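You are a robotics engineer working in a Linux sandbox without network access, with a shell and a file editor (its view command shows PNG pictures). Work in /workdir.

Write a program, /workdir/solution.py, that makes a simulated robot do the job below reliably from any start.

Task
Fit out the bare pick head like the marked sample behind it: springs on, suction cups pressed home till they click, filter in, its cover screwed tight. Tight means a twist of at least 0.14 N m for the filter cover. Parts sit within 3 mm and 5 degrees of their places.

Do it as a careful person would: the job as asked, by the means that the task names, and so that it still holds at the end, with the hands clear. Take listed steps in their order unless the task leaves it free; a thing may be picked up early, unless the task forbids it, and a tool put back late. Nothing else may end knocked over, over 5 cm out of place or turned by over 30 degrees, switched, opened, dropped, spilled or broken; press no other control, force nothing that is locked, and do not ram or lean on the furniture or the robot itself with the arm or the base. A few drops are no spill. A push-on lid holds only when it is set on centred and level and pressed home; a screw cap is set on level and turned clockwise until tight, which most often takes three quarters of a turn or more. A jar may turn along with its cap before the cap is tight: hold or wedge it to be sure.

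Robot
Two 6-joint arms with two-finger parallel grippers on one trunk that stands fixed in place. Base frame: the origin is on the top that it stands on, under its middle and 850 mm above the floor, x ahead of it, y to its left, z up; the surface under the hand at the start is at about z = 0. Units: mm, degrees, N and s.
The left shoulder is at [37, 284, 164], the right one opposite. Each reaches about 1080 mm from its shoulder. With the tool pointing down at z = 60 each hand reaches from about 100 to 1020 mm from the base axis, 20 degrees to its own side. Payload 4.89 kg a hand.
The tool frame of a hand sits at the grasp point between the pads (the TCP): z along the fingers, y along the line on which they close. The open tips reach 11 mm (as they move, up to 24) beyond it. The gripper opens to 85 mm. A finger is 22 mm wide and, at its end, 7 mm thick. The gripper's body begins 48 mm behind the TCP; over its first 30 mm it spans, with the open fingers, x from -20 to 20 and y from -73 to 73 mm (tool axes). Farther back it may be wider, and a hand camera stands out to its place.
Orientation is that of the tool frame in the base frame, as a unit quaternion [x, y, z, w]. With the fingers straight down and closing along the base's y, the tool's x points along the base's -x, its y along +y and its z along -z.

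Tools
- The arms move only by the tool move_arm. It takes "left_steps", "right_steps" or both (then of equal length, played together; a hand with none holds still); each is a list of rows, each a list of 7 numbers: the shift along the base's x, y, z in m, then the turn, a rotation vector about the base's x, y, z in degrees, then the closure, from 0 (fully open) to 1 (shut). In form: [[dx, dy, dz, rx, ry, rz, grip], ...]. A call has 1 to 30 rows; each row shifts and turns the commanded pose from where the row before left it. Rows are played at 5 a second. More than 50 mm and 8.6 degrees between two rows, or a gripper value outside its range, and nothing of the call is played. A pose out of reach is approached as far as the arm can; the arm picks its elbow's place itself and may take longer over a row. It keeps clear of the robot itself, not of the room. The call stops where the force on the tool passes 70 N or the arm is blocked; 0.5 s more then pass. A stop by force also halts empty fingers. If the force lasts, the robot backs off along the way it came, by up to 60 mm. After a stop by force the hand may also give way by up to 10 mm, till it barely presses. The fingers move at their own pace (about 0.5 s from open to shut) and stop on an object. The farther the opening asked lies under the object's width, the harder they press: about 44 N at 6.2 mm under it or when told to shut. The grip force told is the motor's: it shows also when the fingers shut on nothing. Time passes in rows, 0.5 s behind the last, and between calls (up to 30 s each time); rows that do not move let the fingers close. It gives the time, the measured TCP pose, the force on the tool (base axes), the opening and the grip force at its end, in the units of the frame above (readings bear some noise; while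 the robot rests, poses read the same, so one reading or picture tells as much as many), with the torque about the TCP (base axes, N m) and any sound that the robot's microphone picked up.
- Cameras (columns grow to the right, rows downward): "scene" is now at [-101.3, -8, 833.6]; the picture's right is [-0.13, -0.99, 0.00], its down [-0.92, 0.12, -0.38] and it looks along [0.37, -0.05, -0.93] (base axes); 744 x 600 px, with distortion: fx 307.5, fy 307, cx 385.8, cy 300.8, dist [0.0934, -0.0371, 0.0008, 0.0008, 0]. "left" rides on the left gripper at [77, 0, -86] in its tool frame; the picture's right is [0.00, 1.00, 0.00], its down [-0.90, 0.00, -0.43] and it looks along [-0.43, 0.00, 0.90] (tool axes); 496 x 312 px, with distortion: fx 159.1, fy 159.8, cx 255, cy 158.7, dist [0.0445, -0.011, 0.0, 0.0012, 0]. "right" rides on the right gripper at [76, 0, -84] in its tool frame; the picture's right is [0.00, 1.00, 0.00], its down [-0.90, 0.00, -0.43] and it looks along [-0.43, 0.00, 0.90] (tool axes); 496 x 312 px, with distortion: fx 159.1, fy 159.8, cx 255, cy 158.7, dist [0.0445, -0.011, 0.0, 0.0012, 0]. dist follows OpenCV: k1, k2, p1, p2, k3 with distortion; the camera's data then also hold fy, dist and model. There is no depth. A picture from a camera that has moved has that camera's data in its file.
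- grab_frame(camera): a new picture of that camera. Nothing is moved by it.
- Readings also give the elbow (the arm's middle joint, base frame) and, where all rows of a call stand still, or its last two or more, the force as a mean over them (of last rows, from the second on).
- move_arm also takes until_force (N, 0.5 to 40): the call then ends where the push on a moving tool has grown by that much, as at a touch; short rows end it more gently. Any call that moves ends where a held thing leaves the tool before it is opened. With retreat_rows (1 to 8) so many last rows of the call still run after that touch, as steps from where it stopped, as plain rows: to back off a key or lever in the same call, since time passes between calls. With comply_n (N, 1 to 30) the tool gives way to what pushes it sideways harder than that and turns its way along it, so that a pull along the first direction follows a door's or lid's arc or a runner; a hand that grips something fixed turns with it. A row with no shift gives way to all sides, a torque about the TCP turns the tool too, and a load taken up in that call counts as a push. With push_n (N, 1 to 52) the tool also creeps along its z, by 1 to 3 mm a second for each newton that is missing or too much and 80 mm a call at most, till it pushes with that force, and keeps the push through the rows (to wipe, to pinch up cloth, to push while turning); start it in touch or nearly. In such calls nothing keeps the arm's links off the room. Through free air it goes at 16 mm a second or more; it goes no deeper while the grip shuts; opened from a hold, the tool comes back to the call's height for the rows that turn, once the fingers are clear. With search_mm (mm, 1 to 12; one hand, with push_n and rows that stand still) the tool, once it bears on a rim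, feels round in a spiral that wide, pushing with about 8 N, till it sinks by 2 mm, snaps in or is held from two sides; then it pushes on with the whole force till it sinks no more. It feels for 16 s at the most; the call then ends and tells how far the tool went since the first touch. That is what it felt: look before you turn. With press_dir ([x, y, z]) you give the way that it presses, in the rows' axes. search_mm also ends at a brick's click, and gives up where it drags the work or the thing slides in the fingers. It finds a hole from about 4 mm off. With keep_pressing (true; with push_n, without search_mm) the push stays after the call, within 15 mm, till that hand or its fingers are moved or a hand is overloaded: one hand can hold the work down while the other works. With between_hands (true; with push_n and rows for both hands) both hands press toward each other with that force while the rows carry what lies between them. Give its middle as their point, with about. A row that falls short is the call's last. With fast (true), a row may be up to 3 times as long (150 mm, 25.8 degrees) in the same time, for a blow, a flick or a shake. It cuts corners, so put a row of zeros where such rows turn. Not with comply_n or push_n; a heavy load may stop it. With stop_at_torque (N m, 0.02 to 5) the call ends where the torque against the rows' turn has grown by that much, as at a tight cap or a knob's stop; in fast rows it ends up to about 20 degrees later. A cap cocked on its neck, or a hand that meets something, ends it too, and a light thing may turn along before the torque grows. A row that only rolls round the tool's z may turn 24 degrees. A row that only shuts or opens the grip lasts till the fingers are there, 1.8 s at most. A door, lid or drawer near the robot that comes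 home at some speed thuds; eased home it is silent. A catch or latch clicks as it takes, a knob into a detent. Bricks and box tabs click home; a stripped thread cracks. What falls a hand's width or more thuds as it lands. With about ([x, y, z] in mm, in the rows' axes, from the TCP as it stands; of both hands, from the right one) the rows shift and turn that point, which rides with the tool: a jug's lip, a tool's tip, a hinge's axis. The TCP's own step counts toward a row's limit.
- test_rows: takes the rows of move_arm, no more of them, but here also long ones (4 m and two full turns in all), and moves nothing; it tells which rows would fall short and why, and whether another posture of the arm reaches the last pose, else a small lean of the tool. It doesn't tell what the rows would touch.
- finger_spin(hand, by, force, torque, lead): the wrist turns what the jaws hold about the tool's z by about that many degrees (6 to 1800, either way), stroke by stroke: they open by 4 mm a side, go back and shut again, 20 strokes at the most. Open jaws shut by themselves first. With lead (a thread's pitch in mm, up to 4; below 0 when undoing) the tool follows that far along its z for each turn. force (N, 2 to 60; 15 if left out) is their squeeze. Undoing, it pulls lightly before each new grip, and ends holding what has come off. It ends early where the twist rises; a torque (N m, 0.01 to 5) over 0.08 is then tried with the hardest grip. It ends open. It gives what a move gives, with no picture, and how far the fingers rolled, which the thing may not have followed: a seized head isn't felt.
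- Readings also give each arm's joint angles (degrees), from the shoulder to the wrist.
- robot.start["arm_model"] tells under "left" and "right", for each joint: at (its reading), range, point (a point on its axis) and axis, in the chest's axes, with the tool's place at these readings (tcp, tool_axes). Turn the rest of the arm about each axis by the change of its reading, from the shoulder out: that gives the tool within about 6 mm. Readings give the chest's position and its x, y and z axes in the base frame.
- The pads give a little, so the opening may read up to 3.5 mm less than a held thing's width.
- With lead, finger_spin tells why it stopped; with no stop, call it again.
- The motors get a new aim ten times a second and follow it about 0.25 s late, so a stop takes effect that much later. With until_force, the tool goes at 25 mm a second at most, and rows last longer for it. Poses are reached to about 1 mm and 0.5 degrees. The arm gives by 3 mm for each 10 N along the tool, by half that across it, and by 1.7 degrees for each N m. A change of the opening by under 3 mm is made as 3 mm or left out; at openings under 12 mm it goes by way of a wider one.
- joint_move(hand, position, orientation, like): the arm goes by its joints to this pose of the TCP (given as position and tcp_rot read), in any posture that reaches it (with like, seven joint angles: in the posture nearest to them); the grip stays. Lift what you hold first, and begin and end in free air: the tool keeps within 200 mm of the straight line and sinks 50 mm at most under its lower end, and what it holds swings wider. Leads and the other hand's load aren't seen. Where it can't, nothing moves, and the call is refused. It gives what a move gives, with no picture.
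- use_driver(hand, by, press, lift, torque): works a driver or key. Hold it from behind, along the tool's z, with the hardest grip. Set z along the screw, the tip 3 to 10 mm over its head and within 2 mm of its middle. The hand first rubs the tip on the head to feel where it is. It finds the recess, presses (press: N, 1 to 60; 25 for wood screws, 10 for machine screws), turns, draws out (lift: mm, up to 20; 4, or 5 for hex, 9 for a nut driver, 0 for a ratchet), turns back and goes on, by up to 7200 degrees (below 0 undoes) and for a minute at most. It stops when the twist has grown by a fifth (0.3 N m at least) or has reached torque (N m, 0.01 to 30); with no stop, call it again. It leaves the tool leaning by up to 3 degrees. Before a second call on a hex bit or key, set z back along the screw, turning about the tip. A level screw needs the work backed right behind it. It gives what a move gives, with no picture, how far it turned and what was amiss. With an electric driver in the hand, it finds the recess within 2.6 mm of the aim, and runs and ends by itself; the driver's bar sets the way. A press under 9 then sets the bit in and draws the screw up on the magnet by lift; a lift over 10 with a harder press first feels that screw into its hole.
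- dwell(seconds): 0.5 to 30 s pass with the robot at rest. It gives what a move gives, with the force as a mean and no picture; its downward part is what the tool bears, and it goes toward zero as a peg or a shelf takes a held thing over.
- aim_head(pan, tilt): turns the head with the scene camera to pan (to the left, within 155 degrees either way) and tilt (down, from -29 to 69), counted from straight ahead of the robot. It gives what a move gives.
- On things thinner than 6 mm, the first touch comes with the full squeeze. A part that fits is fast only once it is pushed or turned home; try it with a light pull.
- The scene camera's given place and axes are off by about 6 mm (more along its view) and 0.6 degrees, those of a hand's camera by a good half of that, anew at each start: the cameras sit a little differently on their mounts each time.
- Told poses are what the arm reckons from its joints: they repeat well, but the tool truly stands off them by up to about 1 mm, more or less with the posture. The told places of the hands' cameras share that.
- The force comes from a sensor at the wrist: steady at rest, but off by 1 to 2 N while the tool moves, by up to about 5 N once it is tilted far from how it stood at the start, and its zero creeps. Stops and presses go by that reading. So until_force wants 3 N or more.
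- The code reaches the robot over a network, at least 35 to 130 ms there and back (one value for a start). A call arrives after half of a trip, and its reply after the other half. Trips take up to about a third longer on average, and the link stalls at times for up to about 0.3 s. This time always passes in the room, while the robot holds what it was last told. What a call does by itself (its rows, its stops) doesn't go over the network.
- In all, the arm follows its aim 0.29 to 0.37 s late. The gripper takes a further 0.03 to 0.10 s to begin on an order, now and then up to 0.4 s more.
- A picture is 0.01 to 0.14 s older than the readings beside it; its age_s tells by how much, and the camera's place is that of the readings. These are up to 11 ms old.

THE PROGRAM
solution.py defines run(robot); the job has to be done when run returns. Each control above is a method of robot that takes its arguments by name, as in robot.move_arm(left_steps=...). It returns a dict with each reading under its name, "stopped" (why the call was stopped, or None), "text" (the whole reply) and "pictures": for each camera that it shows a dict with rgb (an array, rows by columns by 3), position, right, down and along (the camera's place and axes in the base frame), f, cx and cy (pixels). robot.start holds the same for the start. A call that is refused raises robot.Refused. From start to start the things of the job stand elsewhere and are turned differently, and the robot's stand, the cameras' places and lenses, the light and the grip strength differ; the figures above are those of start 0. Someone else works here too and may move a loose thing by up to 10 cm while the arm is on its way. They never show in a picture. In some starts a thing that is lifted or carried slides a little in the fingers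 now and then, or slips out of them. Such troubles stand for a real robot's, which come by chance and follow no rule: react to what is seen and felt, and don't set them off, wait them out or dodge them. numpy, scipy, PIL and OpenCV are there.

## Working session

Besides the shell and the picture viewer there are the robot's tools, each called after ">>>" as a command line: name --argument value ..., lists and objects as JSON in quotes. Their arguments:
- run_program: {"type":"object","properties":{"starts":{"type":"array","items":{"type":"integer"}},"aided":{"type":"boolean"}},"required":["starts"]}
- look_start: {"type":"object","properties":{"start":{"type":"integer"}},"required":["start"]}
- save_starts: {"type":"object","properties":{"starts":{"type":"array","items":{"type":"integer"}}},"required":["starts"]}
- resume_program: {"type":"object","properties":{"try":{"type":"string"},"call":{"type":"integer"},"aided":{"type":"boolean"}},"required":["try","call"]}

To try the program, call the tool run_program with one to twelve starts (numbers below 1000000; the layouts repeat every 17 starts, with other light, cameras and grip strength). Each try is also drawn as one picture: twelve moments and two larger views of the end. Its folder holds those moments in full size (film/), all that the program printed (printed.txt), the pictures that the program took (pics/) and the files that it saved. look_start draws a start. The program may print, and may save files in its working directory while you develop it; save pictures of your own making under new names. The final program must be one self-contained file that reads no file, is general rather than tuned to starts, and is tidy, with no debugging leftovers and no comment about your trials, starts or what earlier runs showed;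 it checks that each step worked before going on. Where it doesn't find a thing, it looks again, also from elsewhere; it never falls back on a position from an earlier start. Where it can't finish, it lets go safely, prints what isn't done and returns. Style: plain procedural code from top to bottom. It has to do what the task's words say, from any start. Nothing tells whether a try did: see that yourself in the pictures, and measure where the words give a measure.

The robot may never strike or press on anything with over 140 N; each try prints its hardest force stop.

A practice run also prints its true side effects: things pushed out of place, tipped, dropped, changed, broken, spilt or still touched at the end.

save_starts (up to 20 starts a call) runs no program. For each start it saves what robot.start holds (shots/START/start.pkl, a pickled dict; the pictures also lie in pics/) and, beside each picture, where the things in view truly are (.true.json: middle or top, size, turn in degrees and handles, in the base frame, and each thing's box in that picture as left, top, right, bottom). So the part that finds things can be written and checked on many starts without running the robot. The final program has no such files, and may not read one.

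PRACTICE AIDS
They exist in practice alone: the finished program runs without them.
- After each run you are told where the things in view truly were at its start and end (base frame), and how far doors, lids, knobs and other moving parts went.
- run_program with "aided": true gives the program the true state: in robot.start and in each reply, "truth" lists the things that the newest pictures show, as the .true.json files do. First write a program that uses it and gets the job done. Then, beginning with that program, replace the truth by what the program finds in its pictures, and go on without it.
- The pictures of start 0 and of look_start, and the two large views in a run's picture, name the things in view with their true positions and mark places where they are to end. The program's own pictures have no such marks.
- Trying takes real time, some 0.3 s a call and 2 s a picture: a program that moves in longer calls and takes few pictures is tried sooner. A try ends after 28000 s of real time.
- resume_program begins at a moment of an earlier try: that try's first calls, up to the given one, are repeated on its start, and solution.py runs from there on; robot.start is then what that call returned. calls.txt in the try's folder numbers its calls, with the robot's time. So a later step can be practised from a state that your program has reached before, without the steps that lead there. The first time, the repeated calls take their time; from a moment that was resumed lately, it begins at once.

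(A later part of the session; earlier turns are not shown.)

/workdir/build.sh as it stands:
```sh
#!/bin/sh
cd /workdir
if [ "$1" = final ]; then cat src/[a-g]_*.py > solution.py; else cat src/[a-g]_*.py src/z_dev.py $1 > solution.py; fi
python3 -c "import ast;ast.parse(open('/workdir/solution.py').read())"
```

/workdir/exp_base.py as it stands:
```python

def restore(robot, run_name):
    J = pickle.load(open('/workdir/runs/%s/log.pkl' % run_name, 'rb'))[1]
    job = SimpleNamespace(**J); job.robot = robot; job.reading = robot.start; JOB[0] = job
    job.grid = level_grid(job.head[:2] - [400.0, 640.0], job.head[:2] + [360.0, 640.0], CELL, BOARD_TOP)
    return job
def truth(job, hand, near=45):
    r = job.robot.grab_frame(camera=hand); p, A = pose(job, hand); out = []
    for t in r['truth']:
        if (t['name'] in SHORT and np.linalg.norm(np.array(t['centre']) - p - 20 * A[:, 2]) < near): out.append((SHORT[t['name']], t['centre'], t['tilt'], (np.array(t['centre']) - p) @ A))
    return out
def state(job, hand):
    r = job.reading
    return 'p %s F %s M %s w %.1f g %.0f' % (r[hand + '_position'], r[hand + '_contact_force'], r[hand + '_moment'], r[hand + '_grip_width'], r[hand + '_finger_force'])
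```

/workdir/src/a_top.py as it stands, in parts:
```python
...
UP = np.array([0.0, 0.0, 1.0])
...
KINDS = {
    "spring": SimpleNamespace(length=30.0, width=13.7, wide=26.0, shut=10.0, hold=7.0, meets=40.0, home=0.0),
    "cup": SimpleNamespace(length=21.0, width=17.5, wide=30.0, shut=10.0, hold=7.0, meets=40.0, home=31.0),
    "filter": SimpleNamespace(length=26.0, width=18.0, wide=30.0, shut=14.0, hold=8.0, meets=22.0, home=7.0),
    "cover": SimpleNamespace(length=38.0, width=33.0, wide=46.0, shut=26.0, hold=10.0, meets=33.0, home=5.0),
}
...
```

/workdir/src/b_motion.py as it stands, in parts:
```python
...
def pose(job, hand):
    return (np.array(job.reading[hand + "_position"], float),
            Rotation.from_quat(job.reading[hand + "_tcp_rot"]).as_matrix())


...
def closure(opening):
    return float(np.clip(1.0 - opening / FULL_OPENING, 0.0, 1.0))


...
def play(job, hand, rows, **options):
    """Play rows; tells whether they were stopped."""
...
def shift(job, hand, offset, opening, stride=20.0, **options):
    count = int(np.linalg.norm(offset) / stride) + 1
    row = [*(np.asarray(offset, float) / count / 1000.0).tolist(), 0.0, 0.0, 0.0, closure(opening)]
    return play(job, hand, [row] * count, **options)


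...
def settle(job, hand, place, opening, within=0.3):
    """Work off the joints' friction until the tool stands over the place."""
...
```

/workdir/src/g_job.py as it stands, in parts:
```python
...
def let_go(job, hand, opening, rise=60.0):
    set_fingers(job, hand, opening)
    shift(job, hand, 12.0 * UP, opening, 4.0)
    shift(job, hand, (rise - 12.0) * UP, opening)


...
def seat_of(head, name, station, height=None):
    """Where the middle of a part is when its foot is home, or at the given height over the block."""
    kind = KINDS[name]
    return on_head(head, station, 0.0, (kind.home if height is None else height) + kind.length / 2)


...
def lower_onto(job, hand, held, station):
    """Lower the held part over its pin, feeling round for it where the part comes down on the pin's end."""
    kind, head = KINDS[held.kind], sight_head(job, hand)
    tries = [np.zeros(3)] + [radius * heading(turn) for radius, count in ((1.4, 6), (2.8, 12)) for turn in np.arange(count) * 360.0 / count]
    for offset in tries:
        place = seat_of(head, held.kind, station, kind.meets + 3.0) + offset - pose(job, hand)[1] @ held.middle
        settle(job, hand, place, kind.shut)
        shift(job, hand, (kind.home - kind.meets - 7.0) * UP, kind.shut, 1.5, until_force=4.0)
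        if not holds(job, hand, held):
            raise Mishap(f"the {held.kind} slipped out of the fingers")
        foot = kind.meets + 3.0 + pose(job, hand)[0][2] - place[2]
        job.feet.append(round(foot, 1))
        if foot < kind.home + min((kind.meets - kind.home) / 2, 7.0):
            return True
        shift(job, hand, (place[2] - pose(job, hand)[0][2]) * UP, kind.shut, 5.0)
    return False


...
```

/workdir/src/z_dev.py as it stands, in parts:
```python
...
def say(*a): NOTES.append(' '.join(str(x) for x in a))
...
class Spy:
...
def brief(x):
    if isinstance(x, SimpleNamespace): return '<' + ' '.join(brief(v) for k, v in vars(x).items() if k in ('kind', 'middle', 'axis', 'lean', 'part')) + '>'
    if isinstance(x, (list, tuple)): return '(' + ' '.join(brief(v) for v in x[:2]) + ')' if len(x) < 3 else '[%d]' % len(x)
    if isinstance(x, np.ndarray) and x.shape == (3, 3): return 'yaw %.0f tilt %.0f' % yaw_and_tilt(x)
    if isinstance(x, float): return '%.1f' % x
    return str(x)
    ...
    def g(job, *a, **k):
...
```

View /workdir/view/a.png

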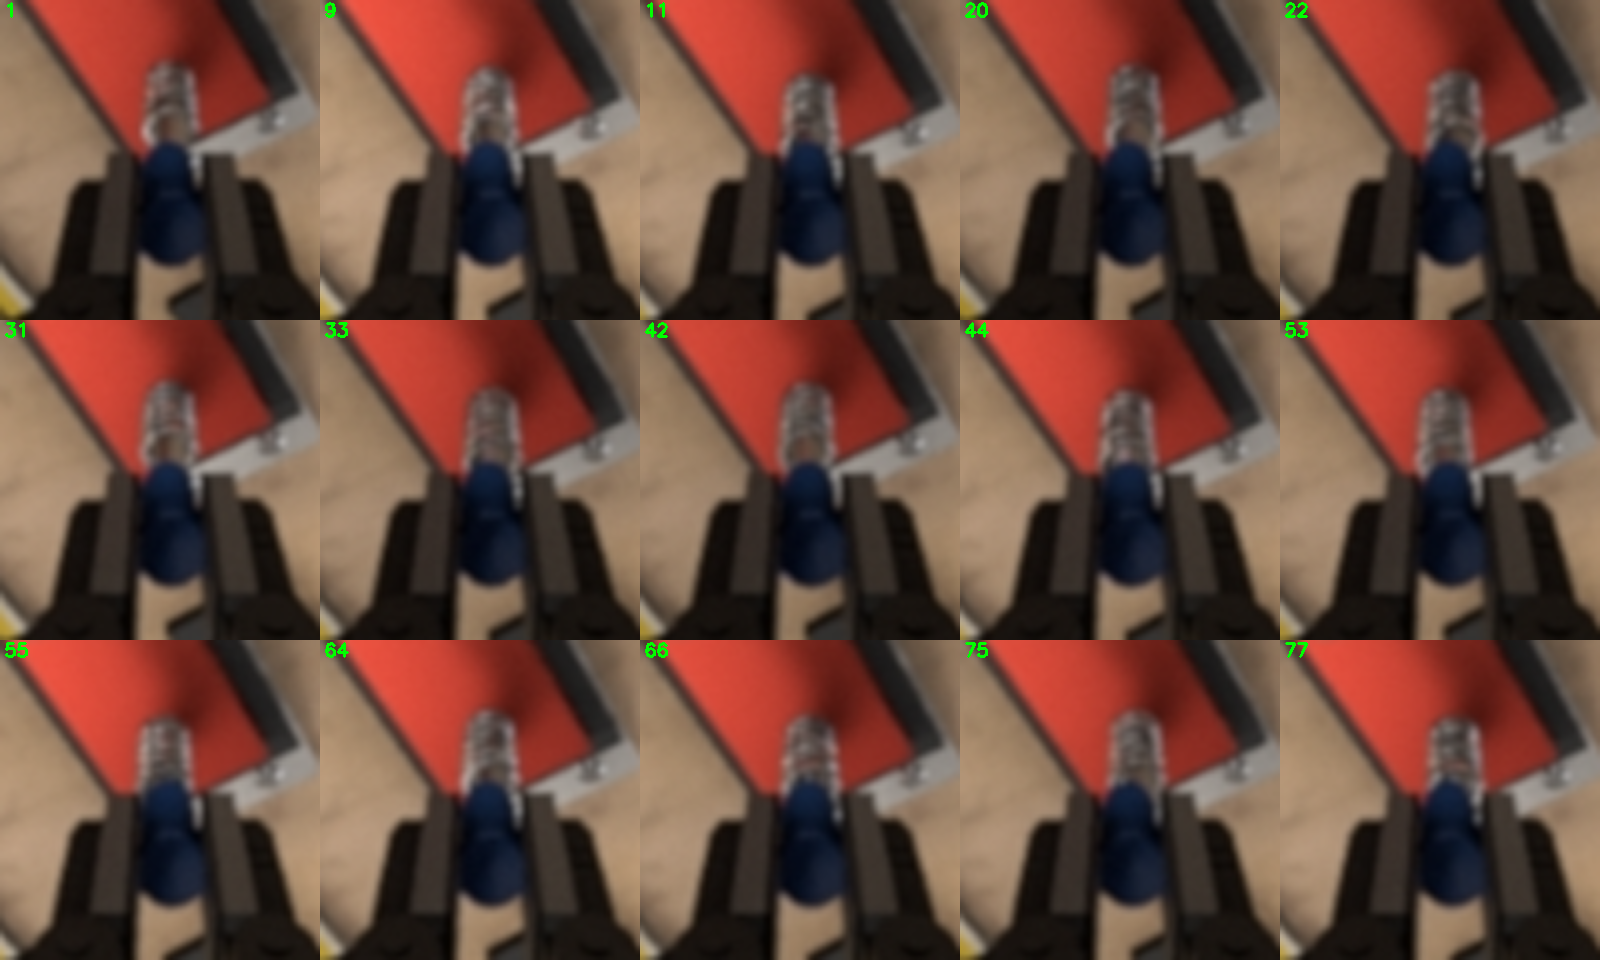

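```bash
cd /workdir && cat > e1.py <<'E'
def _run(robot):
    job = restore(robot, '015_start1'); hand = 'right'; kind = KINDS['cup']
    held = SimpleNamespace(kind='cup', middle=np.array([-0.3, 0, 20.6]), lean=0.0)
    head = job.blocks[hand]
    place = seat_of(head, held.kind, 78.0, kind.meets + 3.0) - pose(job, hand)[1] @ held.middle
    settle(job, hand, place, kind.shut)
    say('before', state(job, hand), truth(job, hand, 20))
    shift(job, hand, (kind.home - kind.meets - 7.0) * UP, kind.shut, 1.5, until_force=4.0)
    say('   after', state(job, hand), truth(job, hand, 20))
    play(job, hand, [[0.0] * 6 + [closure(kind.shut)]] * 10, push_n=15.0, search_mm=4.0, press_dir=[0.0, 0.0, -1.0])
    say(job.reading['text'][:700])
    say('   after', state(job, hand), truth(job, hand, 20))
    let_go(job, hand, 30.0)
    say('   after', state(job, hand), truth(job, hand, 90))
E
cat exp_base.py e1.py > exp.py; ./build.sh exp.py
```

```text
(no output)
```

>>> resume_program --try "015_start1" --call 178 --aided true

```text
start 1: the program ran to its end; ended at 253 s after 16 calls; force stops 0; side effects: none; picture: runs/017_start1/film.png
truly, at the start (base frame, mm): spindle spring middle [249.0, 404.0, 15.0], turned -76.0 degrees; spindle spring middle [300.0, 289.0, 23.0], turned -85.0 degrees; spindle spring middle [293.0, 241.0, 23.0], turned 44.0 degrees; filter cartridge middle [116.0, 220.0, 13.0], turned 110.0 degrees; suction cup middle [176.0, -160.0, 10.0], turned -90.0 degrees; suction cup middle [318.0, -220.0, 10.0], turned -71.0 degrees; suction cup middle [237.0, -124.0, 10.0], turned -97.0 degrees; filter cover middle [353.0, -81.0, 19.0], turned -92.0 degrees; main switch middle [528.0, -245.0, 66.0], turned to 90.0 degrees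 (shut 0.0, open 90.0); start button middle [462.0, -245.0, 62.0], slid to -0.0 (shut 0.0, open 4.0); tarnished contact middle [465.0, -75.0, 5.0], turned 80.0 degrees; copper contact middle [500.0, 404.0, 5.0], turned 81.0 degrees; tarnished contact middle [465.0, -41.0, 5.0], turned -95.0 degrees; copper contact middle [470.0, 404.0, 5.0], turned 97.0 degrees; yellow rework tray middle [450.0, -90.0, 14.0], turned -90.0 degrees; copper contact middle [500.0, 438.0, 5.0], turned -95.0 degrees
truly, at the end (base frame, mm): spindle spring middle [275.0, 25.0, 43.0], turned -1.0 degrees; spindle spring middle [275.0, 129.0, 43.0], turned -125.0 degrees; spindle spring middle [275.0, 76.0, 43.0], turned -1.0 degrees; filter cartridge middle [116.0, 220.0, 13.0], turned 110.0 degrees; suction cup middle [176.0, -160.0, 10.0], turned -90.0 degrees; suction cup middle [318.0, -220.0, 10.0], turned -71.0 degrees; suction cup middle [275.0, 128.0, 68.0], turned -68.0 degrees; filter cover middle [353.0, -81.0, 19.0], turned -92.0 degrees; bare pick head middle [275.0, 50.0, 37.0], turned -90.0 degrees; peg board middle [300.0, 289.0, 9.0], turned -85.0 degrees; tarnished contact middle [465.0, -41.0, 5.0], turned -95.0 degrees; tarnished contact middle [465.0, -75.0, 5.0], turned 80.0 degrees; yellow rework tray middle [450.0, -90.0, 14.0], turned -90.0 degrees; tarnished contact middle [430.0, -107.0, 5.0], turned -90.0 degrees; tarnished contact middle [438.0, -139.0, 5.0], turned 86.0 degrees; copper contact middle [440.0, 406.0, 5.0], turned 81.0 degrees
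truly, parts that move: main switch turns from 0 (shut) to 90 (open) degrees: 90 at the start, 90 to 90 on the way, 90 at the end; start button slides from 0 (shut) to 4 (open) mm: -0 at the start, -0 to -0 on the way, -0 at the end
```

```bash
cd /workdir && cat runs/017_start1/notes.txt | cut -c1-400
```

```text
before p [274.2, 128.8, 102.4] F [0.0, 0.4, 0.1] M [-0.07, 0.0, 0.0] w 13.2 g 12 [('cup', [274.0, 128.0, 82.0], 2, array([ 0.6, -0.1, 20.4]))]
   after p [274.3, 128.8, 97.6] F [0.2, 1.1, 0.8] M [-0.06, -0.03, 0.02] w 13.2 g 12 [('cup', [275.0, 128.0, 78.0], 2, array([ 0.2, -0.9, 19.6]))]
     # 11 [] move_arm stopped in row 10 (right hand): it sank and bears again, or is held from two sides; the commanded pose is now the measured one ['heard: snap']
t: 248.7
left_position: [190.2, 776.8, 329.5]
left_tcp_rot: [-0.575, 0.818, 0.001, 0.001]
left_contact_force: [0.2, 0.3, 0.4]
left_mean force: [0.23, 0.07, 0.41]
left_moment: [-0.04, 0.04, -0.01]
left_grip_width: 85.2
left_finger_force: 0.1
left_joint angles: [-90.6, -18.9, 0.0, 108.2, 89.5, 90.0, -20.5]
left_elbow: [68.2, 281.9, 565.9]
right_position: [275.1, 128.5, 88.3]
right_tcp_rot: [-0.5, 0.866, 0.0, -0.001]
right_contact_force: [0.5, 0.3, 1.8]
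right_mean force: [-0.46, -0.73, 7.89]
right_moment: [-0.05, -0.01, 0.01]
right_grip_width: 17.2
right_finger_force: 29.9
right_joint angles: [55.5, 21.6, 0.0, 104.1, 125.6, 90.1, -4.5]
right_elbow: [142.9, -287.0, 559.1]
right joints allow a tu
   after p [275.1, 128.5, 88.3] F [0.5, 0.3, 1.8] M [-0.05, -0.01, 0.01] w 17.2 g 30 [('cup', [275.0, 128.0, 68.0], 0, array([ 0.4, -0.2, 20.3]))]
   after p [274.9, 128.4, 148.2] F [-0.2, 0.3, -0.1] M [-0.04, -0.03, -0.02] w 29.6 g 0 [('spr', [275.0, 129.0, 43.0], 0, array([ -0.7,   0.4, 105.2])), ('cup', [275.0, 128.0, 68.0], 0, array([ 0.2, -0.1, 80.2]))]
```

```bash
cd /workdir && python - <<'E'
s=open('src/g_job.py').read()
s=s.replace('''        job.feet.append(round(foot, 1))
''','''        job.feet.append(round(float(foot), 1))
        if held.kind == "cup" and foot > kind.home + 4.0:
            play(job, hand, [[0.0] * 6 + [closure(kind.shut)]] * 10, push_n=15.0, search_mm=4.0, press_dir=[0.0, 0.0, -1.0])
            foot = kind.meets + 3.0 + pose(job, hand)[0][2] - place[2]
            job.feet.append((round(float(foot), 1), job.reading["t"]))
''')
s=s.replace('''    for offset in tries:
        place = seat_of''','''    for offset in tries[::6] if held.kind == "cup" else tries:
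        place = seat_of''')
open('src/g_job.py','w').write(s)
E
cat > notes.sh <<'E'
#!/bin/sh
# notes.sh run : short trace
cd /workdir; for d in runs/$1*; do echo "== $d"; grep -v -e 'calibrate' -e ' carry .*-> (' -e 'inspect .*-> True <' -e 'press_home' $d/notes.txt | cut -c1-${2:-170}; done
E
chmod +x notes.sh; ./build.sh
```

```text
(no output)
```

>>> run_program --starts '[20,23,24,25,26,27,28,29]' --aided true

```text
start 20: the program ran to its end; ended at 515 s after 298 calls; force stops 0; side effects: none; picture: runs/018_start20/film.png
truly, at the start (base frame, mm): spindle spring middle [135.0, 195.0, 23.0], turned -91.0 degrees; filter cartridge middle [361.0, 389.0, 13.0], turned 165.0 degrees; suction cup middle [115.0, -43.0, 10.0], turned -96.0 degrees; suction cup middle [221.0, -132.0, 10.0], turned -93.0 degrees; suction cup middle [301.0, -121.0, 10.0], turned -72.0 degrees; filter cover middle [352.0, -179.0, 19.0], turned -25.0 degrees; tarnished contact middle [465.0, -41.0, 5.0], turned -95.0 degrees; tarnished contact middle [465.0, -75.0, 5.0], turned 80.0 degrees; yellow rework tray middle [450.0, -90.0, 14.0], turned -90.0 degrees; copper contact middle [500.0, 505.0, 5.0], turned -90.0 degrees; tarnished contact middle [430.0, -107.0, 5.0], turned -90.0 degrees; copper contact middle [500.0, 471.0, 5.0], turned 81.0 degrees; blue parts tray middle [470.0, 455.0, 14.0], turned -90.0 degrees; copper contact middle [470.0, 506.0, 5.0], turned -80.0 degrees; copper contact middle [470.0, 471.0, 5.0], turned 85.0 degrees; copper contact middle [500.0, 438.0, 5.0], turned -95.0 degrees
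truly, at the end (base frame, mm): spindle spring middle [275.0, 23.0, 43.0], turned -174.0 degrees; spindle spring middle [275.0, 75.0, 43.0], turned -136.0 degrees; filter cartridge middle [275.0, -28.0, 48.0], turned 90.0 degrees; suction cup middle [275.0, 24.0, 68.0], turned -168.0 degrees; suction cup middle [275.0, 76.0, 68.0], turned -80.0 degrees; suction cup middle [275.0, 128.0, 68.0], turned -55.0 degrees; filter cover middle [275.0, -28.0, 47.0], turned 4.0 degrees; parts scale tare button middle [394.0, -945.0, 19.0], slid to -0.0 (shut 0.0, open 2.0); parts scale middle [480.0, -890.0, 9.0], turned -90.0 degrees
truly, parts that move: start button slides from 0 (shut) to 4 (open) mm: -0 at the start, -0 to -0 on the way, -0 at the end; main switch turns from 0 (shut) to 90 (open) degrees: 90 at the start, 90 to 90 on the way, 90 at the end; stop button slides from 0 (shut) to 4 (open) mm: -0 at the start, -0 to -0 on the way, -0 at the end; speed dial turns from -60 (shut) to 60 (open) degrees: 0 at the start, 0 to 0 on the way, 0 at the end; zero button slides from 0 (shut) to 4 (open) mm: -0 at the start, -0 to -0 on the way, -0 at the end; direction switch turns from -45 (shut) to 45 (open) degrees: 45 at the start, 45 to 45 on the way, 45 at the end; emergency stop slides from 0 (shut) to 8 (open) mm: 0 at the start, 0 to 0 on the way, 0 at the end; hood lamp switch turns from 0 (shut) to 90 (open) degrees: 90 at the start, 90 to 90 on the way, 90 at the end

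start 23: the program ran to its end; ended at 570 s after 331 calls; force stops 0; side effects: none; picture: runs/018_start23/film.png
truly, at the start (base frame, mm): spindle spring middle [102.0, 297.0, 23.0], turned -56.0 degrees; spindle spring middle [138.0, 228.0, 23.0], turned -13.0 degrees; spindle spring middle [172.0, 211.0, 23.0], turned -66.0 degrees; filter cartridge middle [311.0, 3.0, 13.0], turned -19.0 degrees; suction cup middle [138.0, 3.0, 10.0], turned -81.0 degrees; suction cup middle [103.0, -154.0, 10.0], turned -123.0 degrees; suction cup middle [197.0, -271.0, 10.0], turned -85.0 degrees; filter cover middle [264.0, -214.0, 19.0], turned -107.0 degrees; copper contact middle [625.0, -19.0, 7.0], turned -91.0 degrees; main switch middle [478.0, -245.0, 66.0], turned to 90.0 degrees (shut 0.0, open 90.0); tarnished contact middle [415.0, -41.0, 5.0], turned -95.0 degrees; copper contact middle [450.0, 505.0, 5.0], turned -90.0 degrees; tarnished contact middle [415.0, -75.0, 5.0], turned 80.0 degrees; copper contact middle [450.0, 471.0, 5.0], turned 81.0 degrees; yellow rework tray middle [400.0, -90.0, 14.0], turned -90.0 degrees; copper contact middle [420.0, 506.0, 5.0], turned -80.0 degrees
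truly, at the end (base frame, mm): spindle spring middle [225.0, 23.0, 43.0], turned 5.0 degrees; spindle spring middle [226.0, 76.0, 43.0], turned -111.0 degrees; filter cartridge middle [225.0, -28.0, 48.0], turned -49.0 degrees; suction cup middle [225.0, 128.0, 68.0], turned -50.0 degrees; suction cup middle [225.0, 76.0, 68.0], turned -106.0 degrees; suction cup middle [225.0, 24.0, 68.0], turned -54.0 degrees; filter cover middle [225.0, -28.0, 47.0], turned -77.0 degrees; parts scale tare button middle [344.0, -945.0, 19.0], slid to -0.0 (shut 0.0, open 2.0); parts scale middle [430.0, -890.0, 9.0], turned -90.0 degrees; emergency stop middle [410.0, -510.0, 78.0], slid to 0.0 (shut 0.0, open 8.0); steel parts dish middle [210.0, -1090.0, 21.0], turned -90.0 degrees
truly, parts that move: main switch turns from 0 (shut) to 90 (open) degrees: 90 at the start, 90 to 90 on the way, 90 at the end; start button slides from 0 (shut) to 4 (open) mm: -0 at the start, -0 to -0 on the way, -0 at the end; parts scale tare button slides from 0 (shut) to 2 (open) mm: -0 at the start, -0 to -0 on the way, -0 at the end; stop button slides from 0 (shut) to 4 (open) mm: -0 at the start, -0 to -0 on the way, -0 at the end; speed dial turns from -60 (shut) to 60 (open) degrees: 0 at the start, 0 to 0 on the way, 0 at the end; zero button slides from 0 (shut) to 4 (open) mm: -0 at the start, -0 to -0 on the way, -0 at the end; direction switch turns from -45 (shut) to 45 (open) degrees: 45 at the start, 45 to 45 on the way, 45 at the end; emergency stop slides from 0 (shut) to 8 (open) mm: 0 at the start, 0 to 0 on the way, 0 at the end

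start 24: the program ran to its end; ended at 781 s after 554 calls; force stops 0; side effects: none; picture: runs/018_start24/film.png
truly, at the start (base frame, mm): spindle spring middle [252.0, 354.0, 15.0], turned 110.0 degrees; spindle spring middle [295.0, 236.0, 23.0], turned -74.0 degrees; spindle spring middle [316.0, 151.0, 7.0], turned 16.0 degrees; filter cartridge middle [183.0, 227.0, 13.0], turned 169.0 degrees; suction cup middle [159.0, -126.0, 10.0], turned -59.0 degrees; suction cup middle [259.0, -260.0, 10.0], turned 42.0 degrees; filter cover middle [332.0, -207.0, 19.0], turned -99.0 degrees; main switch middle [528.0, -295.0, 66.0], turned to 90.0 degrees (shut 0.0, open 90.0); start button middle [462.0, -295.0, 62.0], slid to -0.0 (shut 0.0, open 4.0); copper contact middle [500.0, 388.0, 5.0], turned -95.0 degrees; copper contact middle [500.0, 354.0, 5.0], turned 81.0 degrees; copper contact middle [500.0, 421.0, 5.0], turned 81.0 degrees; blue parts tray middle [470.0, 405.0, 14.0], turned -90.0 degrees; copper contact middle [470.0, 389.0, 5.0], turned -81.0 degrees; copper contact middle [470.0, 354.0, 5.0], turned 97.0 degrees; tarnished contact middle [465.0, -125.0, 5.0], turned 80.0 degrees
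truly, at the end (base frame, mm): spindle spring middle [275.0, 25.0, 43.0], turned 35.0 degrees; spindle spring middle [275.0, 78.0, 43.0], turned -119.0 degrees; spindle spring middle [316.0, 151.0, 7.0], turned 16.0 degrees; filter cartridge middle [183.0, 227.0, 13.0], turned 169.0 degrees; suction cup middle [159.0, -126.0, 10.0], turned -59.0 degrees; suction cup middle [259.0, -260.0, 10.0], turned 42.0 degrees; suction cup middle [89.0, -263.0, 10.0], turned -85.0 degrees; filter cover middle [332.0, -207.0, 19.0], turned -99.0 degrees; emergency stop middle [460.0, -560.0, 78.0], slid to 0.0 (shut 0.0, open 8.0); parts scale tare button middle [394.0, -995.0, 19.0], slid to -0.0 (shut 0.0, open 2.0)
truly, parts that move: main switch turns from 0 (shut) to 90 (open) degrees: 90 at the start, 90 to 90 on the way, 90 at the end; start button slides from 0 (shut) to 4 (open) mm: -0 at the start, -0 to -0 on the way, -0 at the end; emergency stop slides from 0 (shut) to 8 (open) mm: 0 at the start, 0 to 0 on the way, 0 at the end; stop button slides from 0 (shut) to 4 (open) mm: -0 at the start, -0 to -0 on the way, -0 at the end; speed dial turns from -60 (shut) to 60 (open) degrees: 0 at the start, 0 to 0 on the way, 0 at the end; zero button slides from 0 (shut) to 4 (open) mm: -0 at the start, -0 to -0 on the way, -0 at the end; direction switch turns from -45 (shut) to 45 (open) degrees: 45 at the start, 45 to 45 on the way, 45 at the end; hood lamp switch turns from 0 (shut) to 90 (open) degrees: 90 at the start, 90 to 90 on the way, 90 at the end
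no spring is to be seen; looking again
no spring is to be seen; looking again
no spring is to be seen; looking again
no spring is to be seen; looking again
no spring is to be seen; looking again
no spring is to be seen; looking again
not done: the spring could not be fitted

start 25: the program ran to its end; ended at 479 s after 302 calls; force stops 0; side effects: none; picture: runs/018_start25/film.png
truly, at the start (base frame, mm): spindle spring middle [192.0, 263.0, 15.0], turned 158.0 degrees; spindle spring middle [179.0, 153.0, 23.0], turned -74.0 degrees; spindle spring middle [184.0, 101.0, 23.0], turned 10.0 degrees; filter cartridge middle [266.0, 317.0, 13.0], turned -126.0 degrees; suction cup middle [306.0, -218.0, 10.0], turned -68.0 degrees; suction cup middle [97.0, -180.0, 10.0], turned -72.0 degrees; suction cup middle [240.0, -239.0, 10.0], turned -101.0 degrees; filter cover middle [166.0, -189.0, 19.0], turned 68.0 degrees; speed dial middle [528.0, -375.0, 66.0], turned to 0.0 degrees (shut -60.0, open 60.0); black plastic tray middle [731.0, 50.0, 11.0], turned -91.0 degrees; direction switch middle [528.0, -455.0, 66.0], turned to 45.0 degrees (shut -45.0, open 45.0); main switch middle [528.0, -295.0, 66.0], turned to 90.0 degrees (shut 0.0, open 90.0); copper contact middle [500.0, 354.0, 5.0], turned 81.0 degrees; stop button middle [462.0, -375.0, 62.0], slid to -0.0 (shut 0.0, open 4.0); zero button middle [462.0, -455.0, 62.0], slid to -0.0 (shut 0.0, open 4.0); copper contact middle [470.0, 354.0, 5.0], turned 97.0 degrees
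truly, at the end (base frame, mm): spindle spring middle [275.0, -27.0, 43.0], turned -111.0 degrees; spindle spring middle [275.0, 25.0, 43.0], turned -89.0 degrees; spindle spring middle [275.0, 77.0, 43.0], turned -51.0 degrees; filter cartridge middle [275.0, -79.0, 48.0], turned 173.0 degrees; suction cup middle [275.0, 26.0, 68.0], turned -37.0 degrees; suction cup middle [275.0, 78.0, 68.0], turned -59.0 degrees; suction cup middle [275.0, -26.0, 68.0], turned -55.0 degrees; filter cover middle [275.0, -78.0, 47.0], turned 84.0 degrees; emergency stop middle [460.0, -560.0, 78.0], slid to 0.0 (shut 0.0, open 8.0); parts scale tare button middle [394.0, -995.0, 19.0], slid to -0.0 (shut 0.0, open 2.0)
truly, parts that move: speed dial turns from -60 (shut) to 60 (open) degrees: 0 at the start, 0 to 0 on the way, 0 at the end; direction switch turns from -45 (shut) to 45 (open) degrees: 45 at the start, 45 to 45 on the way, 45 at the end; main switch turns from 0 (shut) to 90 (open) degrees: 90 at the start, 90 to 90 on the way, 90 at the end; stop button slides from 0 (shut) to 4 (open) mm: -0 at the start, -0 to -0 on the way, -0 at the end; zero button slides from 0 (shut) to 4 (open) mm: -0 at the start, -0 to -0 on the way, -0 at the end; start button slides from 0 (shut) to 4 (open) mm: -0 at the start, -0 to -0 on the way, -0 at the end; emergency stop slides from 0 (shut) to 8 (open) mm: 0 at the start, 0 to 0 on the way, 0 at the end; hood lamp switch turns from 0 (shut) to 90 (open) degrees: 90 at the start, 90 to 90 on the way, 90 at the end

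start 26: the program ran to its end; ended at 516 s after 315 calls; force stops 0; side effects: none; picture: runs/018_start26/film.png
truly, at the start (base frame, mm): spindle spring middle [303.0, 339.0, 23.0], turned -21.0 degrees; spindle spring middle [311.0, 292.0, 23.0], turned -104.0 degrees; spindle spring middle [299.0, 248.0, 23.0], turned -104.0 degrees; filter cartridge middle [154.0, 132.0, 13.0], turned -140.0 degrees; suction cup middle [179.0, -7.0, 10.0], turned -94.0 degrees; suction cup middle [191.0, -197.0, 10.0], turned -68.0 degrees; suction cup middle [190.0, -115.0, 10.0], turned -111.0 degrees; filter cover middle [283.0, -167.0, 19.0], turned -100.0 degrees; copper contact middle [440.0, 440.0, 5.0], turned -92.0 degrees; copper contact middle [440.0, 406.0, 5.0], turned 81.0 degrees; copper contact middle [440.0, 471.0, 5.0], turned 86.0 degrees; blue parts tray middle [470.0, 455.0, 14.0], turned -90.0 degrees; copper contact middle [470.0, 439.0, 5.0], turned -81.0 degrees; copper contact middle [470.0, 404.0, 5.0], turned 97.0 degrees; copper contact middle [470.0, 471.0, 5.0], turned 85.0 degrees; copper contact middle [440.0, 503.0, 5.0], turned -84.0 degrees
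truly, at the end (base frame, mm): spindle spring middle [275.0, 76.0, 43.0], turned -96.0 degrees; spindle spring middle [275.0, 128.0, 43.0], turned -168.0 degrees; spindle spring middle [275.0, 23.0, 43.0], turned -164.0 degrees; filter cartridge middle [274.0, -28.0, 48.0], turned -172.0 degrees; suction cup middle [275.0, 76.0, 68.0], turned -119.0 degrees; suction cup middle [275.0, 24.0, 68.0], turned -41.0 degrees; suction cup middle [275.0, 128.0, 68.0], turned -103.0 degrees; filter cover middle [275.0, -28.0, 47.0], turned -87.0 degrees; parts scale tare button middle [394.0, -945.0, 19.0], slid to -0.0 (shut 0.0, open 2.0); parts scale middle [480.0, -890.0, 9.0], turned -90.0 degrees
truly, parts that move: start button slides from 0 (shut) to 4 (open) mm: -0 at the start, -0 to -0 on the way, -0 at the end; main switch turns from 0 (shut) to 90 (open) degrees: 90 at the start, 90 to 90 on the way, 90 at the end; stop button slides from 0 (shut) to 4 (open) mm: -0 at the start, -0 to -0 on the way, -0 at the end; speed dial turns from -60 (shut) to 60 (open) degrees: 0 at the start, 0 to 0 on the way, 0 at the end; zero button slides from 0 (shut) to 4 (open) mm: -0 at the start, -0 to -0 on the way, -0 at the end; direction switch turns from -45 (shut) to 45 (open) degrees: 45 at the start, 45 to 45 on the way, 45 at the end; emergency stop slides from 0 (shut) to 8 (open) mm: 0 at the start, 0 to 0 on the way, 0 at the end; hood lamp switch turns from 0 (shut) to 90 (open) degrees: 90 at the start, 90 to 90 on the way, 90 at the end

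start 27: the program ran to its end; ended at 500 s after 295 calls; force stops 0; side effects: none; picture: runs/018_start27/film.png
truly, at the start (base frame, mm): spindle spring middle [203.0, 246.0, 15.0], turned -108.0 degrees; spindle spring middle [290.0, 269.0, 23.0], turned -90.0 degrees; spindle spring middle [289.0, 224.0, 23.0], turned -90.0 degrees; filter cartridge middle [51.0, 109.0, 13.0], turned 48.0 degrees; suction cup middle [348.0, -201.0, 10.0], turned -104.0 degrees; suction cup middle [91.0, -106.0, 10.0], turned 2.0 degrees; suction cup middle [271.0, -241.0, 10.0], turned -127.0 degrees; filter cover middle [352.0, -147.0, 19.0], turned -65.0 degrees; main switch middle [528.0, -295.0, 66.0], turned to 90.0 degrees (shut 0.0, open 90.0); start button middle [462.0, -295.0, 62.0], slid to -0.0 (shut 0.0, open 4.0); speed dial middle [528.0, -375.0, 66.0], turned to 0.0 degrees (shut -60.0, open 60.0); stop button middle [462.0, -375.0, 62.0], slid to -0.0 (shut 0.0, open 4.0); tarnished contact middle [438.0, -189.0, 5.0], turned 86.0 degrees; yellow rework tray middle [450.0, -140.0, 14.0], turned -90.0 degrees; tarnished contact middle [430.0, -157.0, 5.0], turned -90.0 degrees; tarnished contact middle [465.0, -125.0, 5.0], turned 80.0 degrees
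truly, at the end (base frame, mm): spindle spring middle [274.0, -27.0, 43.0], turned -19.0 degrees; spindle spring middle [275.0, 77.0, 43.0], turned -151.0 degrees; spindle spring middle [275.0, 25.0, 43.0], turned -134.0 degrees; filter cartridge middle [275.0, -79.0, 48.0], turned 1.0 degrees; suction cup middle [275.0, 78.0, 68.0], turned -105.0 degrees; suction cup middle [275.0, 26.0, 68.0], turned 47.0 degrees; suction cup middle [275.0, -26.0, 68.0], turned -80.0 degrees; filter cover middle [275.0, -78.0, 47.0], turned -21.0 degrees; emergency stop middle [460.0, -560.0, 78.0], slid to 0.0 (shut 0.0, open 8.0); parts scale tare button middle [394.0, -995.0, 19.0], slid to -0.0 (shut 0.0, open 2.0)
truly, parts that move: main switch turns from 0 (shut) to 90 (open) degrees: 90 at the start, 90 to 90 on the way, 90 at the end; start button slides from 0 (shut) to 4 (open) mm: -0 at the start, -0 to -0 on the way, -0 at the end; speed dial turns from -60 (shut) to 60 (open) degrees: 0 at the start, 0 to 0 on the way, 0 at the end; stop button slides from 0 (shut) to 4 (open) mm: -0 at the start, -0 to -0 on the way, -0 at the end; emergency stop slides from 0 (shut) to 8 (open) mm: 0 at the start, 0 to 0 on the way, 0 at the end; zero button slides from 0 (shut) to 4 (open) mm: -0 at the start, -0 to -0 on the way, -0 at the end; direction switch turns from -45 (shut) to 45 (open) degrees: 45 at the start, 45 to 45 on the way, 45 at the end; hood lamp switch turns from 0 (shut) to 90 (open) degrees: 90 at the start, 90 to 90 on the way, 90 at the end

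start 28: the program ran to its end; ended at 572 s after 347 calls; force stops 0; side effects: none; picture: runs/018_start28/film.png
truly, at the start (base frame, mm): spindle spring middle [239.0, 421.0, 7.0], turned 28.0 degrees; spindle spring middle [271.0, 335.0, 23.0], turned -60.0 degrees; spindle spring middle [294.0, 296.0, 23.0], turned -60.0 degrees; filter cartridge middle [83.0, 265.0, 13.0], turned 22.0 degrees; suction cup middle [197.0, 33.0, 10.0], turned -53.0 degrees; suction cup middle [334.0, -179.0, 10.0], turned -81.0 degrees; suction cup middle [93.0, -142.0, 10.0], turned 44.0 degrees; filter cover middle [292.0, -114.0, 19.0], turned -112.0 degrees; tarnished contact middle [465.0, 9.0, 5.0], turned -95.0 degrees; tarnished contact middle [465.0, -25.0, 5.0], turned 80.0 degrees; copper contact middle [675.0, 31.0, 7.0], turned -91.0 degrees; yellow rework tray middle [450.0, -40.0, 14.0], turned -90.0 degrees; main switch middle [528.0, -195.0, 66.0], turned to 90.0 degrees (shut 0.0, open 90.0); tarnished contact middle [430.0, -57.0, 5.0], turned -90.0 degrees; start button middle [462.0, -195.0, 62.0], slid to -0.0 (shut 0.0, open 4.0); tarnished contact middle [438.0, -89.0, 5.0], turned 86.0 degrees
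truly, at the end (base frame, mm): spindle spring middle [275.0, 74.0, 43.0], turned 4.0 degrees; spindle spring middle [275.0, 125.0, 43.0], turned -149.0 degrees; spindle spring middle [275.0, 178.0, 43.0], turned -120.0 degrees; filter cartridge middle [275.0, 22.0, 48.0], turned 23.0 degrees; suction cup middle [275.0, 178.0, 68.0], turned -49.0 degrees; suction cup middle [275.0, 126.0, 68.0], turned -39.0 degrees; suction cup middle [275.0, 74.0, 68.0], turned 74.0 degrees; filter cover middle [275.0, 22.0, 47.0], turned -96.0 degrees; parts scale tare button middle [394.0, -895.0, 19.0], slid to -0.0 (shut 0.0, open 2.0); steel parts dish middle [260.0, -1040.0, 21.0], turned -90.0 degrees; parts scale middle [480.0, -840.0, 9.0], turned -90.0 degrees
truly, parts that move: main switch turns from 0 (shut) to 90 (open) degrees: 90 at the start, 90 to 90 on the way, 90 at the end; start button slides from 0 (shut) to 4 (open) mm: -0 at the start, -0 to -0 on the way, -0 at the end; parts scale tare button slides from 0 (shut) to 2 (open) mm: -0 at the start, -0 to -0 on the way, -0 at the end; stop button slides from 0 (shut) to 4 (open) mm: -0 at the start, -0 to -0 on the way, -0 at the end; speed dial turns from -60 (shut) to 60 (open) degrees: 0 at the start, 0 to 0 on the way, 0 at the end; zero button slides from 0 (shut) to 4 (open) mm: -0 at the start, -0 to -0 on the way, -0 at the end; emergency stop slides from 0 (shut) to 8 (open) mm: 0 at the start, 0 to 0 on the way, 0 at the end; direction switch turns from -45 (shut) to 45 (open) degrees: 45 at the start, 45 to 45 on the way, 45 at the end

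start 29: the program ran to its end; ended at 574 s after 354 calls; force stops 0; side effects: none; picture: runs/018_start29/film.png
truly, at the start (base frame, mm): spindle spring middle [277.0, 654.0, 15.0], turned -159.0 degrees; spindle spring middle [269.0, 541.0, 23.0], turned -82.0 degrees; spindle spring middle [338.0, 392.0, 15.0], turned 104.0 degrees; filter cartridge middle [123.0, 685.0, 13.0], turned -32.0 degrees; suction cup middle [355.0, 229.0, 10.0], turned -175.0 degrees; suction cup middle [364.0, 120.0, 10.0], turned -115.0 degrees; suction cup middle [110.0, 4.0, 10.0], turned 95.0 degrees; filter cover middle [362.0, 45.0, 19.0], turned -145.0 degrees; start button middle [462.0, 5.0, 62.0], slid to -0.0 (shut 0.0, open 4.0); main switch middle [528.0, 5.0, 66.0], turned to 90.0 degrees (shut 0.0, open 90.0); stop button middle [462.0, -75.0, 62.0], slid to -0.0 (shut 0.0, open 4.0); speed dial middle [528.0, -75.0, 66.0], turned to 0.0 degrees (shut -60.0, open 60.0); zero button middle [462.0, -155.0, 62.0], slid to -0.0 (shut 0.0, open 4.0); direction switch middle [528.0, -155.0, 66.0], turned to 45.0 degrees (shut -45.0, open 45.0); tarnished contact middle [438.0, 111.0, 5.0], turned 86.0 degrees; tarnished contact middle [430.0, 143.0, 5.0], turned -90.0 degrees
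truly, at the end (base frame, mm): spindle spring middle [275.0, 326.0, 43.0], turned 166.0 degrees; spindle spring middle [275.0, 378.0, 43.0], turned -84.0 degrees; spindle spring middle [274.0, 274.0, 43.0], turned 30.0 degrees; filter cartridge middle [274.0, 221.0, 48.0], turned 162.0 degrees; suction cup middle [275.0, 378.0, 68.0], turned -103.0 degrees; suction cup middle [275.0, 326.0, 68.0], turned -107.0 degrees; suction cup middle [275.0, 274.0, 68.0], turned -174.0 degrees; filter cover middle [275.0, 222.0, 47.0], turned 155.0 degrees; steel parts dish middle [260.0, -840.0, 21.0], turned -90.0 degrees; parts scale tare button middle [394.0, -695.0, 19.0], slid to -0.0 (shut 0.0, open 2.0); peg board middle [269.0, 541.0, 9.0], turned -82.0 degrees
truly, parts that move: start button slides from 0 (shut) to 4 (open) mm: -0 at the start, -0 to -0 on the way, -0 at the end; main switch turns from 0 (shut) to 90 (open) degrees: 90 at the start, 90 to 90 on the way, 90 at the end; stop button slides from 0 (shut) to 4 (open) mm: -0 at the start, -0 to -0 on the way, -0 at the end; speed dial turns from -60 (shut) to 60 (open) degrees: 0 at the start, 0 to 0 on the way, 0 at the end; zero button slides from 0 (shut) to 4 (open) mm: -0 at the start, -0 to -0 on the way, -0 at the end; direction switch turns from -45 (shut) to 45 (open) degrees: 45 at the start, 45 to 45 on the way, 45 at the end; parts scale tare button slides from 0 (shut) to 2 (open) mm: -0 at the start, -0 to -0 on the way, -0 at the end; hood lamp switch turns from 0 (shut) to 90 (open) degrees: 90 at the start, 90 to 90 on the way, 90 at the end
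the fingers did not get hold of the cup; looking again
```

```bash
cd /workdir && cat > brief.py <<'E'
# brief.py runprefix : one line per pick/insert
import sys,glob,re
for d in sorted(glob.glob('runs/%s*'%sys.argv[1])):
    print('==',d); line=''
    for l in open(d+'/notes.txt'):
        l=l.rstrip()
        m=re.search(r'#(\d+)-\d+ t\d+ pick (\w)\w+ <(\w+) .*-> <\w+ \[(.*)\] (\S+)> w (\S+) F (\S+) yaw (\S+) tilt (\S+)',l)
        if m: line='%s %s %s tilt %s w %s'%(m[1],m[2],m[3],m[9],m[6]); continue
        m=re.search(r'true in hand \w+ \[(.*)\] tilt (\S+) model \[(.*)\]',l)
        if m:
            a,b=[[float(x) for x in g.split()] for g in (m[1],m[3])]
            line+=' | err %s tilt %s'%([round(x-y,1) for x,y in zip(a,b)],m[2]); continue
        m=re.search(r'lower_onto .*-> (\w+) feet (.*) share',l)
        if m: print('  ',line,'|',m[1],m[2][:90]); line=''; continue
        if re.search(r'calibrate| carry .*-> \(|inspect .*-> True <|press_home right -> True|press_home left -> True|heard: snap|it sank and bears|twist at the wrist rose',l): continue
        if 'survey' in l and len(sys.argv)<3: print('   survey',l.split()[0]); continue
        print('  ',l.strip()[:200])
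E
python brief.py 018 | grep -v "^   survey" | cut -c1-150
```

```text
== runs/018_start20
   93 l spring tilt 22 w 13.9 | err [0.1, 0.3, 0.6] tilt 0 | True [0.1]
   111 l spring tilt 12 w 13.9 | err [0.8, -0.4, -0.2] tilt 0 | True [0.0]
   129 l spring tilt 12 w 13.9 | err [-0.4, 0.2, -0.2] tilt 0 | True [-0.3]
   155 r cup tilt -0 w 13.3 | err [-0.1, 1.1, -0.4] tilt 0 | True [38.1, (29.1, 243.5)]
   178 r cup tilt -0 w 13.3 | err [-0.1, 1.3, -0.9] tilt 2 | True [37.2, (29.0, 277.9)]
   204 r cup tilt -0 w 13.3 | err [1.2, 0.7, -0.4] tilt 1 | True [30.8]
   231 l filter tilt -0 w 17.7 | err [0.2, 0.0, -0.5] tilt 0 | True [7.0]
   253 r cover tilt 0 w 32.3 | err [0.2, 0.4, -0.1] tilt 1 | True [4.4]
   #275-296 t508 screw_cover  -> None twist 0.38
== runs/018_start23
   90 l spring tilt 12 w 14.0 | err [0.5, -0.1, 0.3] tilt 0 | True [0.1]
   112 l spring tilt 12 w 13.2 | err [0.5, 0.1, 0.3] tilt 0 | True [0.0]
   #135-142 t178 inspect right -> True None at [426.3 -20.8]
   #150-154 t208 inspect right -> True None at [440.7 -18.4]
   #154-157 t214 inspect right -> True None at [ 210.7 -486.4]
   #157-160 t219 inspect right -> True None at [ 355.7 -108.4]
   #163-166 t234 inspect left -> True None at [127.7 259.6]
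   169 l spring tilt 45 w 14.0 | err [-0.3, 0.3, -0.1] tilt 0 | True [0.1]
   190 l cup tilt -0 w 13.6 | err [0.3, 0.1, -0.3] tilt 0 | True [31.0]
   216 r cup tilt -0 w 13.6 | err [0.5, 0.7, -0.5] tilt 2 | True [30.8]
   241 r cup tilt 12 w 14.0 | err [-0.1, -0.3, 0.0] tilt 1 | True [30.5]
   270 l filter tilt -0 w 18.0 | err [0.2, -0.7, 0.4] tilt 0 | True [6.9]
   294 r cover tilt 0 w 32.8 | err [0.6, 0.8, 0.2] tilt 0 | True [4.2]
   #310-329 t564 screw_cover  -> None twist 0.34
== runs/018_start24
   93 l spring tilt 0 w 13.9 | err [0.9, 0.7, 0.9] tilt 1 | True [-0.2]
   117 l spring tilt 12 w 13.2 | err [0.6, 0.6, 0.0] tilt 0 | True [-0.1]
   #138-138 t169 pick left <spring <spring [315.8 150.8   6.8] [-0.3  1.   0. ]>> -> None w 29.5 F 0 yaw -95 tilt 0
   #144-144 t184 pick right <spring <spring [316.3 151.3   6.8] [-0.3  1.   0. ]>> -> None w 30.0 F 0 yaw -90 tilt -0
   #150-153 t202 inspect left -> True None at [307.8 192.8]
   #153-156 t205 inspect left -> True None at [283.  279.3]
   #205-205 t269 pick left <spring <spring [315.9 150.9   6.8] [-0.3  1.   0. ]>> -> None w 29.5 F 0 yaw -100 tilt -0
   #211-211 t286 pick right <spring <spring [316.2 151.    6.8] [-0.2  1.   0. ]>> -> None w 29.5 F 0 yaw -90 tilt 0
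   #217-220 t305 inspect left -> True None at [307.8 192.8]
   #220-223 t307 inspect left -> True None at [295.4 236. ]
   #223-226 t309 inspect left -> True None at [283.  279.3]
   #275-275 t373 pick left <spring <spring [315.7 150.5   6.8] [-0.2  1.   0. ]>> -> None w 30.5 F 0 yaw -80 tilt -0
   #281-281 t389 pick right <spring <spring [316.3 151.1   6.8] [-0.2  1.   0. ]>> -> None w 30.0 F 0 yaw -90 tilt -0
   #287-290 t407 inspect left -> True None at [307.8 192.8]
   #290-293 t409 inspect left -> True None at [295.4 236. ]
   #293-296 t411 inspect left -> True None at [283.  279.3]
   #345-345 t475 pick left <spring <spring [316.1 150.8   6.8] [-0.3  1.   0. ]>> -> None w 30.0 F 0 yaw -100 tilt 0
   #351-351 t491 pick right <spring <spring [316.5 151.5   6.8] [-0.2  1.   0. ]>> -> None w 30.5 F 0 yaw -90 tilt -0
   #357-360 t508 inspect left -> True None at [307.8 192.8]
   #360-363 t511 inspect left -> True None at [295.4 236. ]
   #363-366 t513 inspect left -> True None at [283.  279.3]
   #415-415 t577 pick left <spring <spring [315.6 150.5   6.8] [-0.3  1.   0. ]>> -> None w 30.0 F 0 yaw -80 tilt 0
   #421-421 t592 pick right <spring <spring [316.  151.7   6.8] [-0.3  1.   0. ]>> -> None w 30.5 F 0 yaw -90 tilt -0
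   #427-430 t611 inspect left -> True None at [307.8 192.8]
   #430-433 t613 inspect left -> True None at [295.4 236. ]
   #433-436 t615 inspect left -> True None at [283.  279.3]
   #485-485 t679 pick left <spring <spring [315.6 150.9   6.8] [-0.3  1.   0. ]>> -> None w 30.0 F 0 yaw -100 tilt 0
   #491-491 t695 pick right <spring <spring [316.2 151.6   6.8] [-0.2  1.   0. ]>> -> None w 30.0 F 0 yaw -90 tilt -0
   #497-500 t713 inspect left -> True None at [307.8 192.8]
   #500-503 t715 inspect left -> True None at [295.4 236. ]
   #503-506 t717 inspect left -> True None at [283.  279.3]
== runs/018_start25
   90 l spring tilt 0 w 13.9 | err [-0.1, 0.0, 0.7] tilt 0 | True [0.3]
   109 l spring tilt 0 w 13.6 | err [0.8, -0.1, 0.2] tilt 0 | True [-0.3]
   #124-127 t142 inspect left -> True None at [211.2 101.9]
   130 l spring tilt 12 w 13.6 | err [-0.4, -0.3, -0.2] tilt 0 | True [-0.3]
   158 r cup tilt 12 w 12.9 | err [-0.3, 0.3, -0.9] tilt 0 | True [39.6, (28.6, 220.5)]
   183 r cup tilt -0 w 13.3 | err [-0.5, -0.4, -0.1] tilt 0 | True [30.9]
   208 r cup tilt -0 w 13.3 | err [0.5, 0.0, -0.8] tilt 0 | True [31.0]
   235 l filter tilt 12 w 17.3 | err [-0.7, 0.2, -1.2] tilt 1 | True [6.7]
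   257 r cover tilt -0 w 32.3 | err [-0.7, -0.1, -0.2] tilt 1 | True [4.8]
   #278-300 t472 screw_cover  -> None twist 0.36000000000000004
== runs/018_start26
   93 l spring tilt 0 w 13.2 | err [-0.3, 0.2, -0.4] tilt 1 | True [0.3]
   112 l spring tilt -0 w 13.2 | err [-0.3, 0.2, -0.7] tilt 0 | True [-0.8]
   132 l spring tilt -0 w 13.9 | err [0.3, -0.1, 0.4] tilt 1 | True [0.1]
   161 r cup tilt -0 w 12.7 | err [0.9, 0.0, -0.1] tilt 0 | True [39.6, (28.7, 243.8)]
   187 r cup tilt -0 w 13.2 | err [0.1, 0.1, -0.7] tilt 0 | True [38.9, (22.2, 288.8)]
   219 r cup tilt 0 w 13.2 | err [0.4, -0.2, -0.2] tilt 0 | True [38.5, (29.4, 321.3)]
   249 l filter tilt -0 w 18.0 | err [0.5, -0.4, 0.3] tilt 0 | True [7.0]
   271 r cover tilt 0 w 32.4 | err [0.7, -0.2, -0.3] tilt 0 | True [4.6]
   #292-313 t509 screw_cover  -> None twist 0.61
== runs/018_start27
   93 l spring tilt -0 w 13.9 | err [0.3, 0.3, -0.1] tilt 1 | True [-0.2]
   111 l spring tilt -0 w 13.5 | err [0.3, 0.5, 0.1] tilt 1 | True [0.1]
   131 l spring tilt 12 w 13.9 | err [0.0, 0.2, 1.0] tilt 0 | True [0.1]
   152 r cup tilt -0 w 13.5 | err [0.3, -0.1, -0.2] tilt 0 | True [31.1]
   178 r cup tilt -0 w 13.9 | err [-0.7, 0.3, -0.7] tilt 0 | True [30.9]
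   203 r cup tilt -0 w 13.9 | err [0.0, 0.7, -0.6] tilt 1 | True [30.8]
   233 l filter tilt 22 w 18.2 | err [-0.2, -0.5, 0.3] tilt 0 | True [6.8]
   260 r cover tilt 0 w 32.7 | err [0.6, 0.5, 0.0] tilt 0 | True [4.8]
   #275-293 t494 screw_cover  -> None twist 0.41
== runs/018_start28
   107 l spring tilt 0 w 14.0 | err [-0.5, 0.4, -0.3] tilt 0 | True [-0.3]
   133 l spring tilt 12 w 13.6 | err [-0.9, 0.3, -0.5] tilt 0 | True [-0.4]
   #151-154 t188 inspect left -> True None at [317.2 289.8]
   157 l spring tilt 40 w 13.6 | err [1.2, 0.0, 1.2] tilt 179 | True [40.6, 0.6]
   184 l cup tilt -0 w 12.9 | err [-0.4, -0.2, 0.0] tilt 0 | True [38.1, (29.2, 259.1)]
   205 r cup tilt 0 w 12.9 | err [-0.9, -0.1, 0.2] tilt 0 | True [31.2]
   230 r cup tilt 0 w 12.9 | err [-0.9, 0.0, -0.8] tilt 1 | True [30.7]
   260 l filter tilt 32 w 17.7 | err [-0.5, 0.0, -0.1] tilt 0 | True [22.1, 22.4, 6.6]
   301 r cover tilt 0 w 32.4 | err [-0.8, -0.1, 0.4] tilt 0 | True [4.9]
   #321-344 t564 screw_cover  -> None twist 0.48
== runs/018_start29
   81 l spring tilt -0 w 13.3 | err [0.4, 0.2, 1.9] tilt 0 | True [1.2]
   112 l spring tilt -0 w 13.9 | err [0.3, -0.2, -2.5] tilt 0 | True [-2.7]
   137 l spring tilt 0 w 13.6 | err [-0.3, 0.3, 0.4] tilt 0 | True [-0.2]
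   165 l cup tilt -0 w 13.6 | err [-0.6, -0.3, -0.8] tilt 0 | True [30.2]
   # 199 pick RAISED Mishap('the fingers did not get hold of the cup')
   236 l cup tilt -0 w 13.6 | err [-1.1, -0.5, -1.3] tilt 1 | True [29.8]
   261 l cup tilt 0 w 13.6 | err [0.3, 0.6, -1.0] tilt 0 | True [30.6]
   288 l filter tilt 0 w 17.7 | err [-1.0, 0.2, 0.3] tilt 0 | True [7.0]
   #307-320 t434 inspect left -> False None at [  70.7 -334. ]
   323 l cover tilt -0 w 32.3 | err [-1.0, -0.2, -0.7] tilt 1 | True [4.5]
   #339-352 t569 screw_cover  -> None twist 0.51
```

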